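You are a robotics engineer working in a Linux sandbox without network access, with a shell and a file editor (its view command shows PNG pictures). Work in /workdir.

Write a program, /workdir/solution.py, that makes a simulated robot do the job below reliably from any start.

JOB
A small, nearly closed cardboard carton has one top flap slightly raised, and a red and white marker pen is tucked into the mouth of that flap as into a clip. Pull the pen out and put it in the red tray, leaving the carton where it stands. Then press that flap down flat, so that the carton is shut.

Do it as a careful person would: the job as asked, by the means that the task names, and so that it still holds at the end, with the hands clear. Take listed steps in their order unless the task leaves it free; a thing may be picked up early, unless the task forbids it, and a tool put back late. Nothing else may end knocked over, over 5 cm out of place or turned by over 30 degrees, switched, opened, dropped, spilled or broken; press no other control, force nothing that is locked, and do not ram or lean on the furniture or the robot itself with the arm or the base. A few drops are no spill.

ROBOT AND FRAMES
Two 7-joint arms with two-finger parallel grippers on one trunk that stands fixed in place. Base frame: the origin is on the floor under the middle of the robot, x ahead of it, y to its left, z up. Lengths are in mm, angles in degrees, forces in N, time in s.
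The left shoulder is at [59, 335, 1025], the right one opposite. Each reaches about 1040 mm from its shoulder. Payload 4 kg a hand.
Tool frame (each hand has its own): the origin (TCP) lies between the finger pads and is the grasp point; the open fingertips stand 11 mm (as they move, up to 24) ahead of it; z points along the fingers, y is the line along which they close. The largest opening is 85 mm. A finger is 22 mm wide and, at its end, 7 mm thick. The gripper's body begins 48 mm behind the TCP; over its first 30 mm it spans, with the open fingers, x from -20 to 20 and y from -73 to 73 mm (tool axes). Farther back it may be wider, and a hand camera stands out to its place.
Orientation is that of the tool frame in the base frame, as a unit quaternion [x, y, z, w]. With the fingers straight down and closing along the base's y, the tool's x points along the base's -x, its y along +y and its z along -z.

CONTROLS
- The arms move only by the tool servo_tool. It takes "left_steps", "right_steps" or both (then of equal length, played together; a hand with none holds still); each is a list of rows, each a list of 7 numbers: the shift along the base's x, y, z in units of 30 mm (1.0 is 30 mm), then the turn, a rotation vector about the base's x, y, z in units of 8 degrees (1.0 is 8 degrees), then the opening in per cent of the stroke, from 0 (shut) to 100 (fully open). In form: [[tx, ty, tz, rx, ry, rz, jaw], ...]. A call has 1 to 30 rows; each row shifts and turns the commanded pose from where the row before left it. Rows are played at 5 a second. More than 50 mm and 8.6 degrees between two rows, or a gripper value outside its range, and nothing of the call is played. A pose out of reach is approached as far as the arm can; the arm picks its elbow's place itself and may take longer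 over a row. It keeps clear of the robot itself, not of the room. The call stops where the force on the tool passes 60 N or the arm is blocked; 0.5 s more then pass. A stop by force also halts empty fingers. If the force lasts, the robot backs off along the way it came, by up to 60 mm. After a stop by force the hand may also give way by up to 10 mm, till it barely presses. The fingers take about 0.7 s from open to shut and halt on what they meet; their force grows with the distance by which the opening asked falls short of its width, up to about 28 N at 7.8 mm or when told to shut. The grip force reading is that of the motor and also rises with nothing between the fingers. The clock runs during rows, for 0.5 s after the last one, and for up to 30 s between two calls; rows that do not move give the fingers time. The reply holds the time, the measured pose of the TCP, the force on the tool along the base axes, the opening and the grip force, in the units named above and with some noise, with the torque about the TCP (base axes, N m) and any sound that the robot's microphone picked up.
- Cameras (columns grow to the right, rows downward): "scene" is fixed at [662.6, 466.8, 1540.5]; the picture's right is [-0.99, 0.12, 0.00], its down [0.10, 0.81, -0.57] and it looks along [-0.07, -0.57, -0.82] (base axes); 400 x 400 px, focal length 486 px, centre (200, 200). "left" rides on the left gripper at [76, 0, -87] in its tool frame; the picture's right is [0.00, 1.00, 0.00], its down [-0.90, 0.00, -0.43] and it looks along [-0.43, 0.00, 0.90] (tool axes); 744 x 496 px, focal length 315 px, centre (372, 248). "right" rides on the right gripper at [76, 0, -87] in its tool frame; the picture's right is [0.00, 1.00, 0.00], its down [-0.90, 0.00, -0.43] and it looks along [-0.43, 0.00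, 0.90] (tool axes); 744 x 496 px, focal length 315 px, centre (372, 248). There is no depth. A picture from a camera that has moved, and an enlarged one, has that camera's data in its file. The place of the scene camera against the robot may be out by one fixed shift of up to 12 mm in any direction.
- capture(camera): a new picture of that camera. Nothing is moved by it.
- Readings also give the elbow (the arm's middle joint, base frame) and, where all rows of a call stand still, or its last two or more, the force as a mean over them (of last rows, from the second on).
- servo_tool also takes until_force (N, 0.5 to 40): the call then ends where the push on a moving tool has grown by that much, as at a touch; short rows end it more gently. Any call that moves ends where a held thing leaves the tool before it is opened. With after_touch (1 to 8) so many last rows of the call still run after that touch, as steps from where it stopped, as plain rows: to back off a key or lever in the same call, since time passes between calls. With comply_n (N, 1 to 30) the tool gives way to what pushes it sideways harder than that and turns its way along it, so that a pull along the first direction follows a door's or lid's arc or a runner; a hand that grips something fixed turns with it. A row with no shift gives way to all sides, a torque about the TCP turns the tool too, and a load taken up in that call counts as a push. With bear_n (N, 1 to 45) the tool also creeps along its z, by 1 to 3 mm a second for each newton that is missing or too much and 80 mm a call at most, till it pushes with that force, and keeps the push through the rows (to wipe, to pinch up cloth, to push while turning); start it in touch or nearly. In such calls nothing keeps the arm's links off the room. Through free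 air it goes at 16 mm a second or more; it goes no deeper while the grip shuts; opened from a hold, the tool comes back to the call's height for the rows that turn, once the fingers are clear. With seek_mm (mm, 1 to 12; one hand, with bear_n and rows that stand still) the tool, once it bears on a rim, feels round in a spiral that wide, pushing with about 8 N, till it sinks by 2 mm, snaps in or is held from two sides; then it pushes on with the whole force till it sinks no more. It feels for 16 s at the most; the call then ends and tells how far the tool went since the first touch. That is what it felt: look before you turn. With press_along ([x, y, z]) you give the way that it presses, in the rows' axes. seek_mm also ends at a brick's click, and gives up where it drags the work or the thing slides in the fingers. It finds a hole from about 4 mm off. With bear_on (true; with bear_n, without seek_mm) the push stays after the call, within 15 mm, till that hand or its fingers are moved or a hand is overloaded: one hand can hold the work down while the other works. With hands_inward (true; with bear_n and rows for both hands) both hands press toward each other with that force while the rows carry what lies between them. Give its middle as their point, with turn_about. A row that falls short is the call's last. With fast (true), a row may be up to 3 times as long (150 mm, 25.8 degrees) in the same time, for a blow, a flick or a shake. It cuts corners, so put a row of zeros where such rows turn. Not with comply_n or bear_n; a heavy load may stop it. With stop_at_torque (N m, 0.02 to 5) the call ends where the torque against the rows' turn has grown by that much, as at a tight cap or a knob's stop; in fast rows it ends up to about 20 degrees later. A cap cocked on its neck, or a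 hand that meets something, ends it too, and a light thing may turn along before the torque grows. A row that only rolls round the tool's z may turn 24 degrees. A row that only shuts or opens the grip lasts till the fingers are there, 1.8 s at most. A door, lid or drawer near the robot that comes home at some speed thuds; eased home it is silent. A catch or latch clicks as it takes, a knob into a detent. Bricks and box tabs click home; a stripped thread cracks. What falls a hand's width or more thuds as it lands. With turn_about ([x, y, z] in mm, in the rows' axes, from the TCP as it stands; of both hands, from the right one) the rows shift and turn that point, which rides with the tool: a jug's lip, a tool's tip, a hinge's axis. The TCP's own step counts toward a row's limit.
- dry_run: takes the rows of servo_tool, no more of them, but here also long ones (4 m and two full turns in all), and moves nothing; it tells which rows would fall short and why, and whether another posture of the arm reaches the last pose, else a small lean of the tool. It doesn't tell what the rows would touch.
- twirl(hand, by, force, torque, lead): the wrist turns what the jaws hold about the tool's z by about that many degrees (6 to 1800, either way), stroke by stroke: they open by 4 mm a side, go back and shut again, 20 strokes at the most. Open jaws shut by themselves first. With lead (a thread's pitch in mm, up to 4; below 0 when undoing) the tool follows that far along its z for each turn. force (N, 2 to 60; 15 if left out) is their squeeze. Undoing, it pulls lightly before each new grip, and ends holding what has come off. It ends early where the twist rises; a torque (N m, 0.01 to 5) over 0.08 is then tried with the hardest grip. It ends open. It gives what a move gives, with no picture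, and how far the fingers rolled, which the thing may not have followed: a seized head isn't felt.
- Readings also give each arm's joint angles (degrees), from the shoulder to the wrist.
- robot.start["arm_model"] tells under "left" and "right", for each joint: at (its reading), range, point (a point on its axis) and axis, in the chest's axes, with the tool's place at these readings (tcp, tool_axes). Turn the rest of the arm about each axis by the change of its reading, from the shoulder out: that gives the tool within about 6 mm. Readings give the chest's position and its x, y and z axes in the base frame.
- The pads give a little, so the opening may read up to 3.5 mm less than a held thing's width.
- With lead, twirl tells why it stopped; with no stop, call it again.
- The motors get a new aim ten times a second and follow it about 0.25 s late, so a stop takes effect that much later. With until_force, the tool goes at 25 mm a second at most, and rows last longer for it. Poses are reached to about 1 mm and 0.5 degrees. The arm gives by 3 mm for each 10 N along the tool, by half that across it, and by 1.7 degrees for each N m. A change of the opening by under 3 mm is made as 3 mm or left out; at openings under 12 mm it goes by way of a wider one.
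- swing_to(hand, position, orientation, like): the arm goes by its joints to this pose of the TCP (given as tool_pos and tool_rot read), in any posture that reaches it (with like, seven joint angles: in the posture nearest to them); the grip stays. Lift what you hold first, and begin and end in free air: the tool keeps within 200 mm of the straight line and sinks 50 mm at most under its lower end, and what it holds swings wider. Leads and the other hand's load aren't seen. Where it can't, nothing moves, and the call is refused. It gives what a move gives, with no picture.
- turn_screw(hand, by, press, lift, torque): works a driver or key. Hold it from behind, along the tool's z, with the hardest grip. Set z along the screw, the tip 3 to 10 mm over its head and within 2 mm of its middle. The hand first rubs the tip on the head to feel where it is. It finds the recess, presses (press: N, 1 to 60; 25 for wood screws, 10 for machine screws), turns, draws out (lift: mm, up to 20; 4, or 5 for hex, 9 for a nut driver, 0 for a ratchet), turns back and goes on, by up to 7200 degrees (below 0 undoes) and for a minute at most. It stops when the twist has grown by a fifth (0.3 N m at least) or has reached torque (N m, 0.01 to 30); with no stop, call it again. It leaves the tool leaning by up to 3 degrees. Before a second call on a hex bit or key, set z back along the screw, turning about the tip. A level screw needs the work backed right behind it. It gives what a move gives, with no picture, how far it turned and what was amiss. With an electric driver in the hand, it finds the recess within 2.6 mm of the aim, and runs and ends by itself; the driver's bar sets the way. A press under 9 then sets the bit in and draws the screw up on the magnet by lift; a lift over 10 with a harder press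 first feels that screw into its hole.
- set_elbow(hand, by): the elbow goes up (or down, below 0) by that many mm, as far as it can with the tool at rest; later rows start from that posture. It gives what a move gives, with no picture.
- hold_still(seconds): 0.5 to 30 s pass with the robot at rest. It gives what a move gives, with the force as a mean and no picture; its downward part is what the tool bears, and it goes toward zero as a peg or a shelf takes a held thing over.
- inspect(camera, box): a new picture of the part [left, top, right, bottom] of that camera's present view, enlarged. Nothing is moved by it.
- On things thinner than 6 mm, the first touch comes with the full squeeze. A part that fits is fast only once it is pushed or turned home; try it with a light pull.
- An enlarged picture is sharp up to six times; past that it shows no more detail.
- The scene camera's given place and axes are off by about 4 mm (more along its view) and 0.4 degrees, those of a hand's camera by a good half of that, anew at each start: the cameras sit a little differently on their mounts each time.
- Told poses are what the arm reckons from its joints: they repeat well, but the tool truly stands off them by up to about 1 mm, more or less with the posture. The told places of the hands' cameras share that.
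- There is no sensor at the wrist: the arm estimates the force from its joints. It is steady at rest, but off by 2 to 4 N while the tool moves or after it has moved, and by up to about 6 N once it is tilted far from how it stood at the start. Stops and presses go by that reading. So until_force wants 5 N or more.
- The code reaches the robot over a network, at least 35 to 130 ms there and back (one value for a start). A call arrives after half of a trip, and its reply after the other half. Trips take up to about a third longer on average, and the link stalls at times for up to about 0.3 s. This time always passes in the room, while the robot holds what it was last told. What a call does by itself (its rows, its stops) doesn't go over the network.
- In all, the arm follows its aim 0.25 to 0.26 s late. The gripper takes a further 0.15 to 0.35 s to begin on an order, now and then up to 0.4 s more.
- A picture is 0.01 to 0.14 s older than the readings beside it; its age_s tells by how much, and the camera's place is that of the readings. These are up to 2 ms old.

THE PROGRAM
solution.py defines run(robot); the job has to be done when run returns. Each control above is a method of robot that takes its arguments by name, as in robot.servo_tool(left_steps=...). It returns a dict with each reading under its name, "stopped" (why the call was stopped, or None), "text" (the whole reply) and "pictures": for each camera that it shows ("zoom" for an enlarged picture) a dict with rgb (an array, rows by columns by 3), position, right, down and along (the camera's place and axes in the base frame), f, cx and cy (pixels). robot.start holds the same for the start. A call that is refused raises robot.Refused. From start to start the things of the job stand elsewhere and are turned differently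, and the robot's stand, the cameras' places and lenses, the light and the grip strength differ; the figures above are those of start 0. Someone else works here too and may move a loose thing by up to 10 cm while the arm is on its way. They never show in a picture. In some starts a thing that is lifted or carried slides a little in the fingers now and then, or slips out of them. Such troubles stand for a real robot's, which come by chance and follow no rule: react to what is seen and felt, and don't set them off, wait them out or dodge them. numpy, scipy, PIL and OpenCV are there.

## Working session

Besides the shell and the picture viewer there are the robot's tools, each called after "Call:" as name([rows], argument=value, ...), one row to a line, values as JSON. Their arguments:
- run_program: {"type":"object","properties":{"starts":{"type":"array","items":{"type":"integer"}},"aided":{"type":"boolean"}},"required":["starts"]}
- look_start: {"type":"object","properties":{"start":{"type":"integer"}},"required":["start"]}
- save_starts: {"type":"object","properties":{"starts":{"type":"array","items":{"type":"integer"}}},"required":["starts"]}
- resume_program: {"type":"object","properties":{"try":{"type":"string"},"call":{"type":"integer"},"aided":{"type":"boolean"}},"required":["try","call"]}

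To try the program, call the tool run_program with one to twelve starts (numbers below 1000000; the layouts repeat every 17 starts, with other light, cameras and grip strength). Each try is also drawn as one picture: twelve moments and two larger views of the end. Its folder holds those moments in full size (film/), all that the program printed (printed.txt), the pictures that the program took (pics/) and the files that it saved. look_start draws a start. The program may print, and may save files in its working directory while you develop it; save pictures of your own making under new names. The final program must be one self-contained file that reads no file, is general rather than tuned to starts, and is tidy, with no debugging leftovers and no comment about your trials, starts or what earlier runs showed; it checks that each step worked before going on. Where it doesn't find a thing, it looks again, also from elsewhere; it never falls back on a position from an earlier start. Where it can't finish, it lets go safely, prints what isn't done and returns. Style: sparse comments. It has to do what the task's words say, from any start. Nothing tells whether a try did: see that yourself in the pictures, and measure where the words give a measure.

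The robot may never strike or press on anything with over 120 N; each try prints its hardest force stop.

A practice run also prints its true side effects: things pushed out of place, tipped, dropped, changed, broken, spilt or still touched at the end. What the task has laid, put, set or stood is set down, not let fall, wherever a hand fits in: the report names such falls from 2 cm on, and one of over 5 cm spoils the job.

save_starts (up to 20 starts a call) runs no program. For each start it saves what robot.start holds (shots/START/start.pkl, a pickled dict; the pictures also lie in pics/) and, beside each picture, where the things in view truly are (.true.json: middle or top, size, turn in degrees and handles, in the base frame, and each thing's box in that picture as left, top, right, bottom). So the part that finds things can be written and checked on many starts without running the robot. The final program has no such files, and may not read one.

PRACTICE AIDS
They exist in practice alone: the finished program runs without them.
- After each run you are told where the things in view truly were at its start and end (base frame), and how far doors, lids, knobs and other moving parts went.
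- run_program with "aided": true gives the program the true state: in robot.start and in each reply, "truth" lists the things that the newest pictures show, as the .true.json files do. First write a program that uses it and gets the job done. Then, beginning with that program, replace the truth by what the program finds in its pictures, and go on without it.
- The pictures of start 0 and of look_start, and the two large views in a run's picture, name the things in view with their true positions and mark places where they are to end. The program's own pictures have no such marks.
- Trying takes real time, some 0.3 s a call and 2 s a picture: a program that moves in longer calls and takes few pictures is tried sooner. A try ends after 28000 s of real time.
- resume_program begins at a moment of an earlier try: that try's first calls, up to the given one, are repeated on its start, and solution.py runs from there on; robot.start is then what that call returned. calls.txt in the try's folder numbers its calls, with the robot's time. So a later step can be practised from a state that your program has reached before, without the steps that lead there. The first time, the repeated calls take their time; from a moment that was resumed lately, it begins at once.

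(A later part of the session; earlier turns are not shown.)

View /workdir/runs/017_start116/film.png

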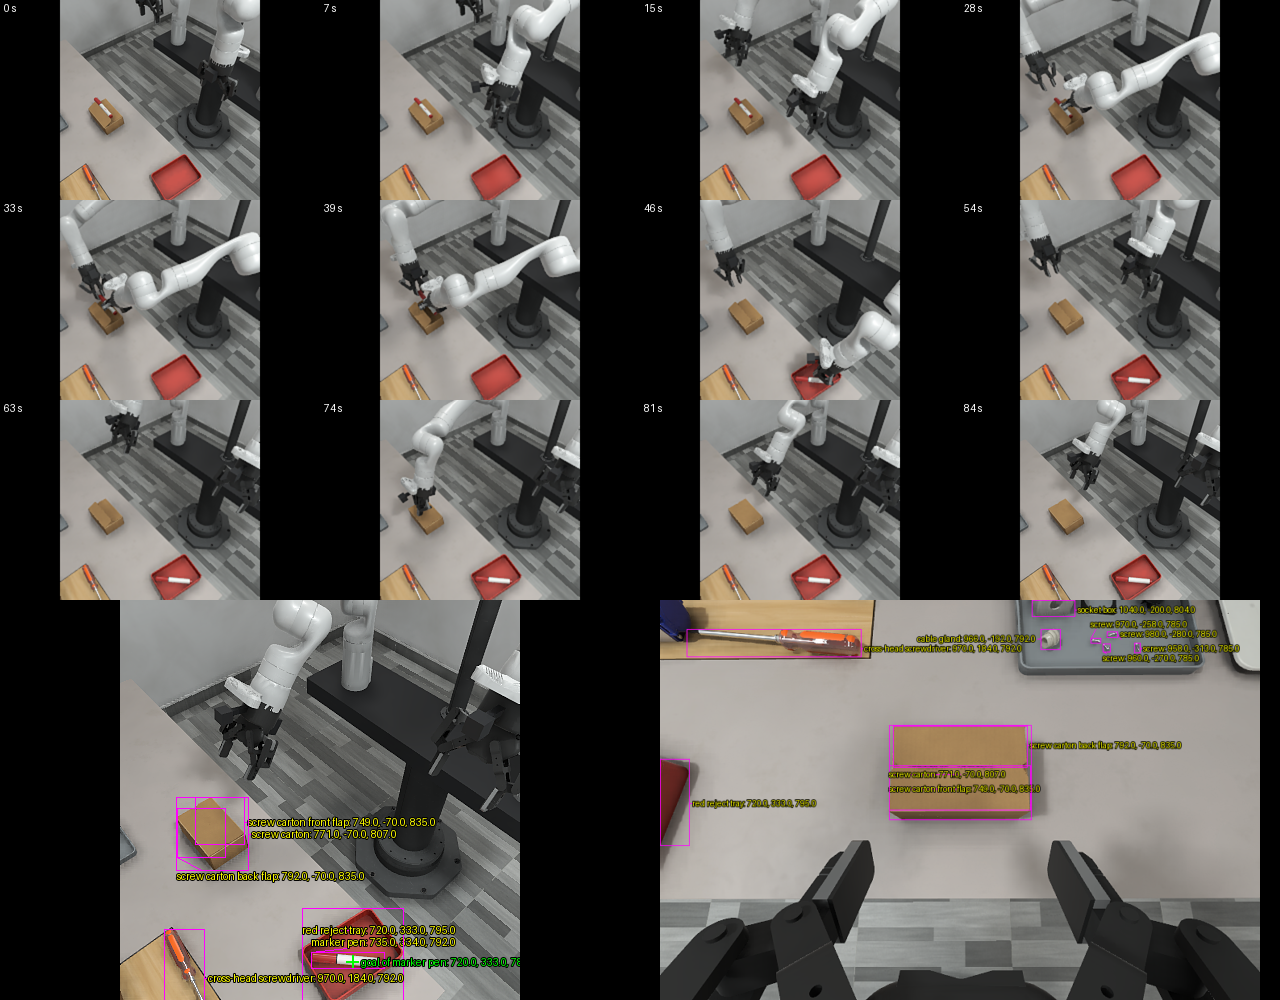

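View /workdir/runs/017_start114/film.png

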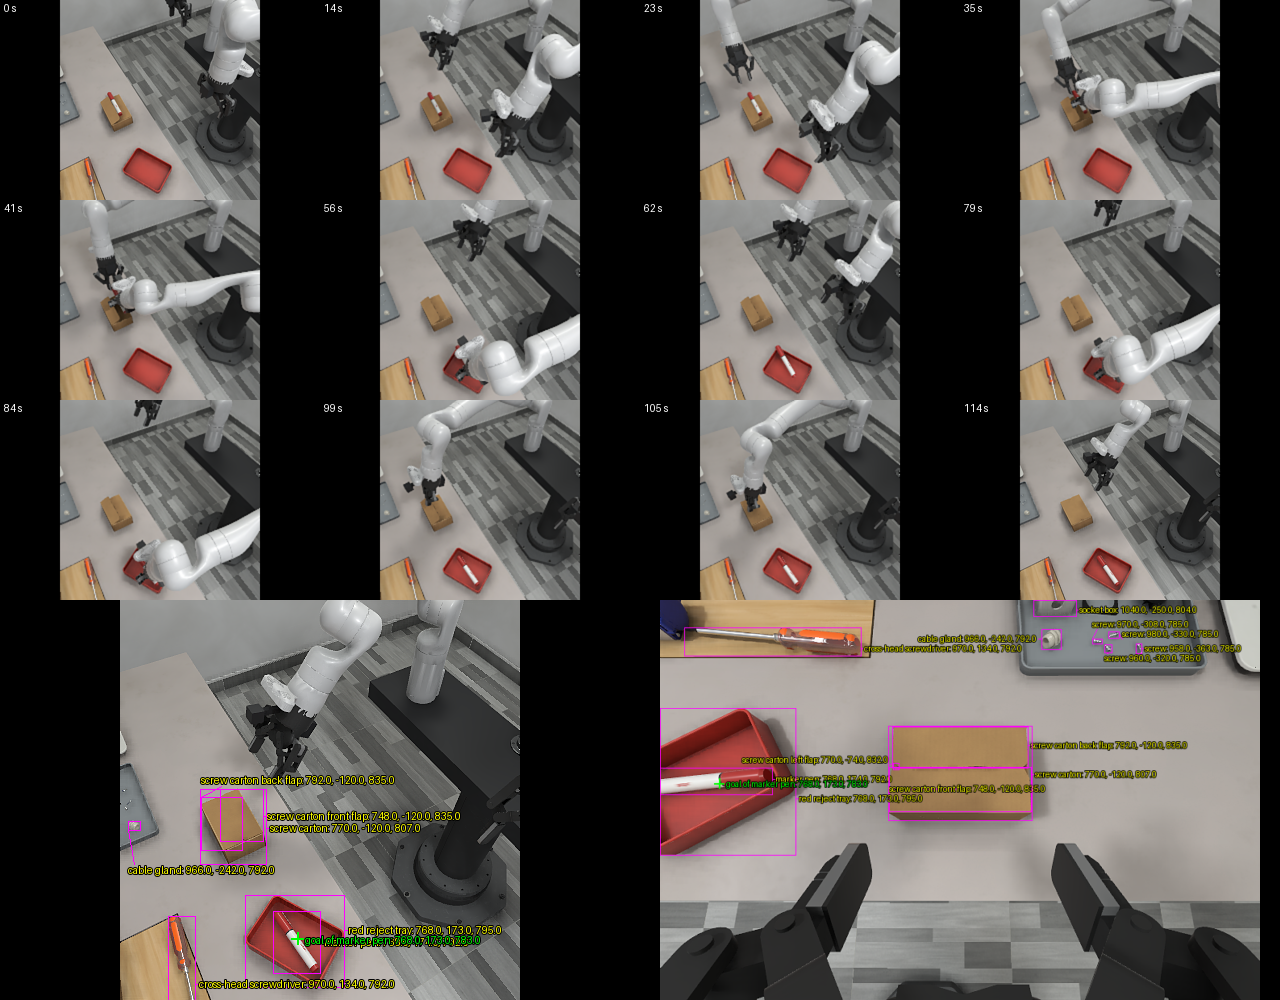

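View /workdir/runs/017_start117/film.png

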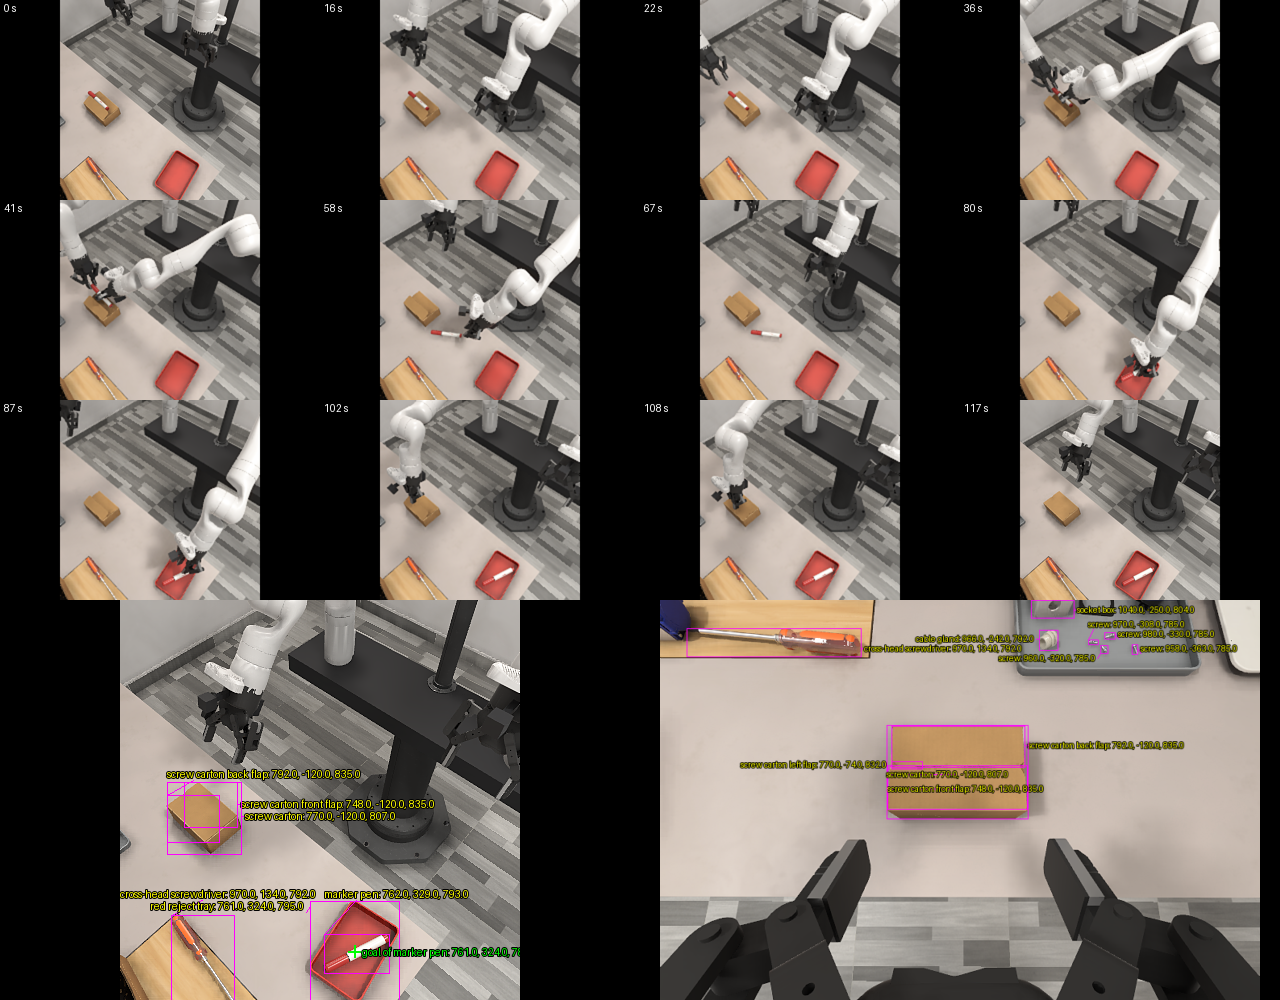

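```bash
cd /workdir/runs; for s in 114 116 117; do echo == $s; ls 017_start$s/pics | grep png | tr '\n' ' '; echo; awk '{printf "%s:%s:%s ", $1,$2,substr($4,1,3)}' 017_start$s/calls.txt; echo; done; cat ../dev.py
```

```text
== 114
000_left.png 000_right.png 000_scene.png 007_left.png 008_right.png 013_left.png 014_right.png 021_left.png 022_right.png 031_left.png 032_right.png 041_left.png 042_right.png 046_left.png 047_right.png 053_left.png 054_right.png 061_left.png 062_right.png 066_left.png 067_right.png 068_zoom.png 079_left.png 080_right.png 081_zoom.png 
1:6.6:ser 2:7.4:ser 3:13.9:ser 4:15.2:ser 5:15.3:cap 6:15.4:cap 7:22.8:ser 8:30.0:ser 9:30.0:cap 10:30.1:cap 11:31.3:ser 12:32.7:ser 13:33.8:ser 14:35.3:ser 15:36.8:ser 16:36.9:cap 17:36.9:cap 18:38.1:ser 19:39.7:ser 20:41.0:ser 21:42.2:ser 22:43.3:ser 23:46.6:ser 24:46.6:cap 25:46.7:cap 26:48.1:ser 27:49.2:ser 28:50.0:ser 29:51.1:ser 30:55.9:ser 31:62.0:ser 32:62.0:cap 33:62.1:cap 34:66.4:ser 35:72.6:ser 36:72.6:cap 37:72.7:cap 38:74.3:ser 39:75.6:ser 40:77.0:ser 41:78.5:ser 42:78.6:cap 43:78.6:cap 44:79.8:ser 45:81.4:ser 46:82.5:ser 47:83.7:ser 48:88.2:ser 49:88.2:cap 50:88.3:cap 51:92.9:ser 52:96.2:ser 53:96.2:cap 54:96.3:cap 55:96.4:ins 56:99.4:ser 57:100.5:ser 58:105.1:ser 59:106.2:ser 60:107.8:ser 61:108.7:ser 62:111.6:ser 63:111.6:cap 64:111.7:cap 65:111.8:ins 66:112.9:ser 67:113.8:ser 
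== 116
000_left.png 000_right.png 000_scene.png 006_left.png 007_right.png 012_left.png 013_right.png 020_left.png 021_right.png 030_left.png 031_right.png 039_left.png 040_right.png 044_left.png 045_right.png 046_zoom.png 057_left.png 058_right.png 059_zoom.png 
1:6.6:ser 2:8.6:ser 3:15.0:ser 4:15.1:cap 5:15.2:cap 6:21.2:ser 7:27.6:ser 8:27.6:cap 9:27.7:cap 10:29.0:ser 11:30.4:ser 12:31.8:ser 13:33.4:ser 14:34.7:ser 15:34.8:cap 16:34.9:cap 17:36.1:ser 18:37.7:ser 19:39.0:ser 20:40.2:ser 21:41.4:ser 22:45.7:ser 23:45.8:cap 24:45.9:cap 25:47.2:ser 26:48.3:ser 27:49.1:ser 28:50.3:ser 29:54.4:ser 30:59.1:ser 31:59.2:cap 32:59.3:cap 33:63.1:ser 34:65.5:ser 35:65.6:cap 36:65.7:cap 37:65.8:ins 38:68.6:ser 39:69.6:ser 40:74.5:ser 41:75.7:ser 42:77.4:ser 43:78.4:ser 44:81.4:ser 45:81.5:cap 46:81.6:cap 47:81.7:ins 48:82.7:ser 49:83.7:ser 
== 117
000_left.png 000_right.png 000_scene.png 006_left.png 007_right.png 012_left.png 013_right.png 020_left.png 021_right.png 037_left.png 038_right.png 042_left.png 043_right.png 050_left.png 051_right.png 059_left.png 060_right.png 064_left.png 065_right.png 066_zoom.png 077_left.png 078_right.png 079_zoom.png 
1:6.6:ser 2:9.2:ser 3:15.6:ser 4:15.7:cap 5:15.8:cap 6:22.0:ser 7:29.2:ser 8:29.2:cap 9:29.3:cap 10:30.6:ser 11:32.2:ser 12:33.6:ser 13:35.9:ser 14:38.0:ser 15:38.1:cap 16:38.2:cap 17:39.9:ser 18:41.4:ser 19:42.7:ser 20:44.3:ser 21:45.5:ser 22:48.6:ser 23:50.0:ser 24:51.2:ser 25:52.0:ser 26:53.2:ser 27:58.1:ser 28:62.2:ser 29:62.3:cap 30:62.4:cap 31:66.7:ser 32:71.3:ser 33:71.3:cap 34:71.5:cap 35:72.9:ser 36:74.3:ser 37:75.7:ser 38:79.8:ser 39:79.9:cap 40:80.1:cap 41:81.3:ser 42:81.8:ser 43:83.0:ser 44:84.2:ser 45:86.7:ser 46:90.7:ser 47:90.7:cap 48:90.8:cap 49:95.3:ser 50:98.5:ser 51:98.6:cap 52:98.7:cap 53:98.8:ins 54:102.0:ser 55:103.0:ser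 56:107.8:ser 57:109.0:ser 58:110.6:ser 59:111.6:ser 60:114.7:ser 61:114.8:cap 62:114.9:cap 63:115.0:ins 64:116.0:ser 65:117.1:ser 


import pickle, time
np.set_printoptions(precision=1, suppress=True, linewidth=200, legacy='1.25')
_run = run
def run(robot):
    out = open('trace.txt', 'w'); log = []
    def say(*a): print(*a, file=out, flush=True)
    def wrapm(cls, name, show):
        f = getattr(cls, name)
        def g(self, *a, **k):
            t = time.process_time()
            try: r = f(self, *a, **k)
            except Exception as e:
                say(name, 'raised', repr(e)); raise
            show(self, a, k, r, time.process_time() - t); return r
        setattr(cls, name, g)
    def follow(A, a, k, r, dt):
        h = a[0]; n = A.now
        say(f"{n['time']:6.1f} {h} n={len(a[1])} to {a[1][-1]} err {A.here(h) - a[1][-1]} F {n[h+'_ft_force']} w {n[h+'_grip_width']} {n['stopped'] or ''}", *[l for l in n['text'].split('\n') if 'heard' in l or 'sound' in l])
    wrapm(Arms, 'follow', follow)
    wrapm(Arms, 'set_opening', lambda A, a, k, r, dt: say(f"{A.now['time']:6.1f} {a} w {A.width(a[0])} F {A.now['left_ft_force']} {A.now['right_ft_force']} {A.now['stopped'] or ''}"))
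    for name in ('grasp', 'best_hold', 'pen_in_tray', 'seam_width'):
        wrapm(Job, name, lambda J, a, k, r, dt, name=name: say('   ', name, r, f'{dt:.2f}s'))
    wrapm(Job, 'plan_release', lambda J, a, k, r, dt: J.carrier and say('    release', round(r[0], 1), r[1], f'{dt:.2f}s'))
    wrapm(Job, 'locate', lambda J, a, k, r, dt: say('    see', a[0], r, getattr(J, a[0]), f'{dt:.2f}s'))
    g = globals(); _fit = g['fit']
    def fit2(views, edges, pose, *a, **k):
        r = _fit(views, edges, pose, *a, **k)
        if edges.__name__ != '<lambda>': say('      fit', edges.__name__, r[0], round(r[1], 2))
        return r
    g['fit'] = fit2
    _view = Job.view
    def view(J, h, picture):
        log.append(dict(cam=h, pic=picture, pose={x: J.arms.pose(x) for x in HANDS}, w={x: J.arms.width(x) for x in HANDS}, shift=list(J.eye_shifts[h]), time=J.arms.now['time'], pen=J.pen, tray=J.tray, carton=J.carton))
        return _view(J, h, picture)
    Job.view = view
    class Spy:
        def __getattr__(self, n): return getattr(robot, n)
        def capture(self, **k):
            r = robot.capture(**k)
            for t in r.get('truth', []):
                if t['name'] == 'marker pen' and k['camera'] == 'left': say('      TRUE pen', t['centre'], t['yaw'], t['tilt'], t['foot_top_z'])
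            return r
    try: _run(Spy())
    finally:
        if KEEP: pickle.dump(log, open('log.pkl', 'wb'))
KEEP = True
```

```bash
cd /workdir && python -c "
from PIL import Image
fs=['runs/017_start114/pics/031_left.png','runs/017_start116/pics/030_left.png','runs/017_start117/pics/050_left.png','runs/017_start115/pics/'+sorted(f for f in __import__('os').listdir('runs/017_start115/pics') if f.endswith('left.png'))[4]]
print(fs)
im=Image.new('RGB',(1488,992))
for i,f in enumerate(fs): im.paste(Image.open(f),(744*(i%2),496*(i//2)))
im.save('hover_cmp.png')"
```

```text
['runs/017_start114/pics/031_left.png', 'runs/017_start116/pics/030_left.png', 'runs/017_start117/pics/050_left.png', 'runs/017_start115/pics/030_left.png']
```

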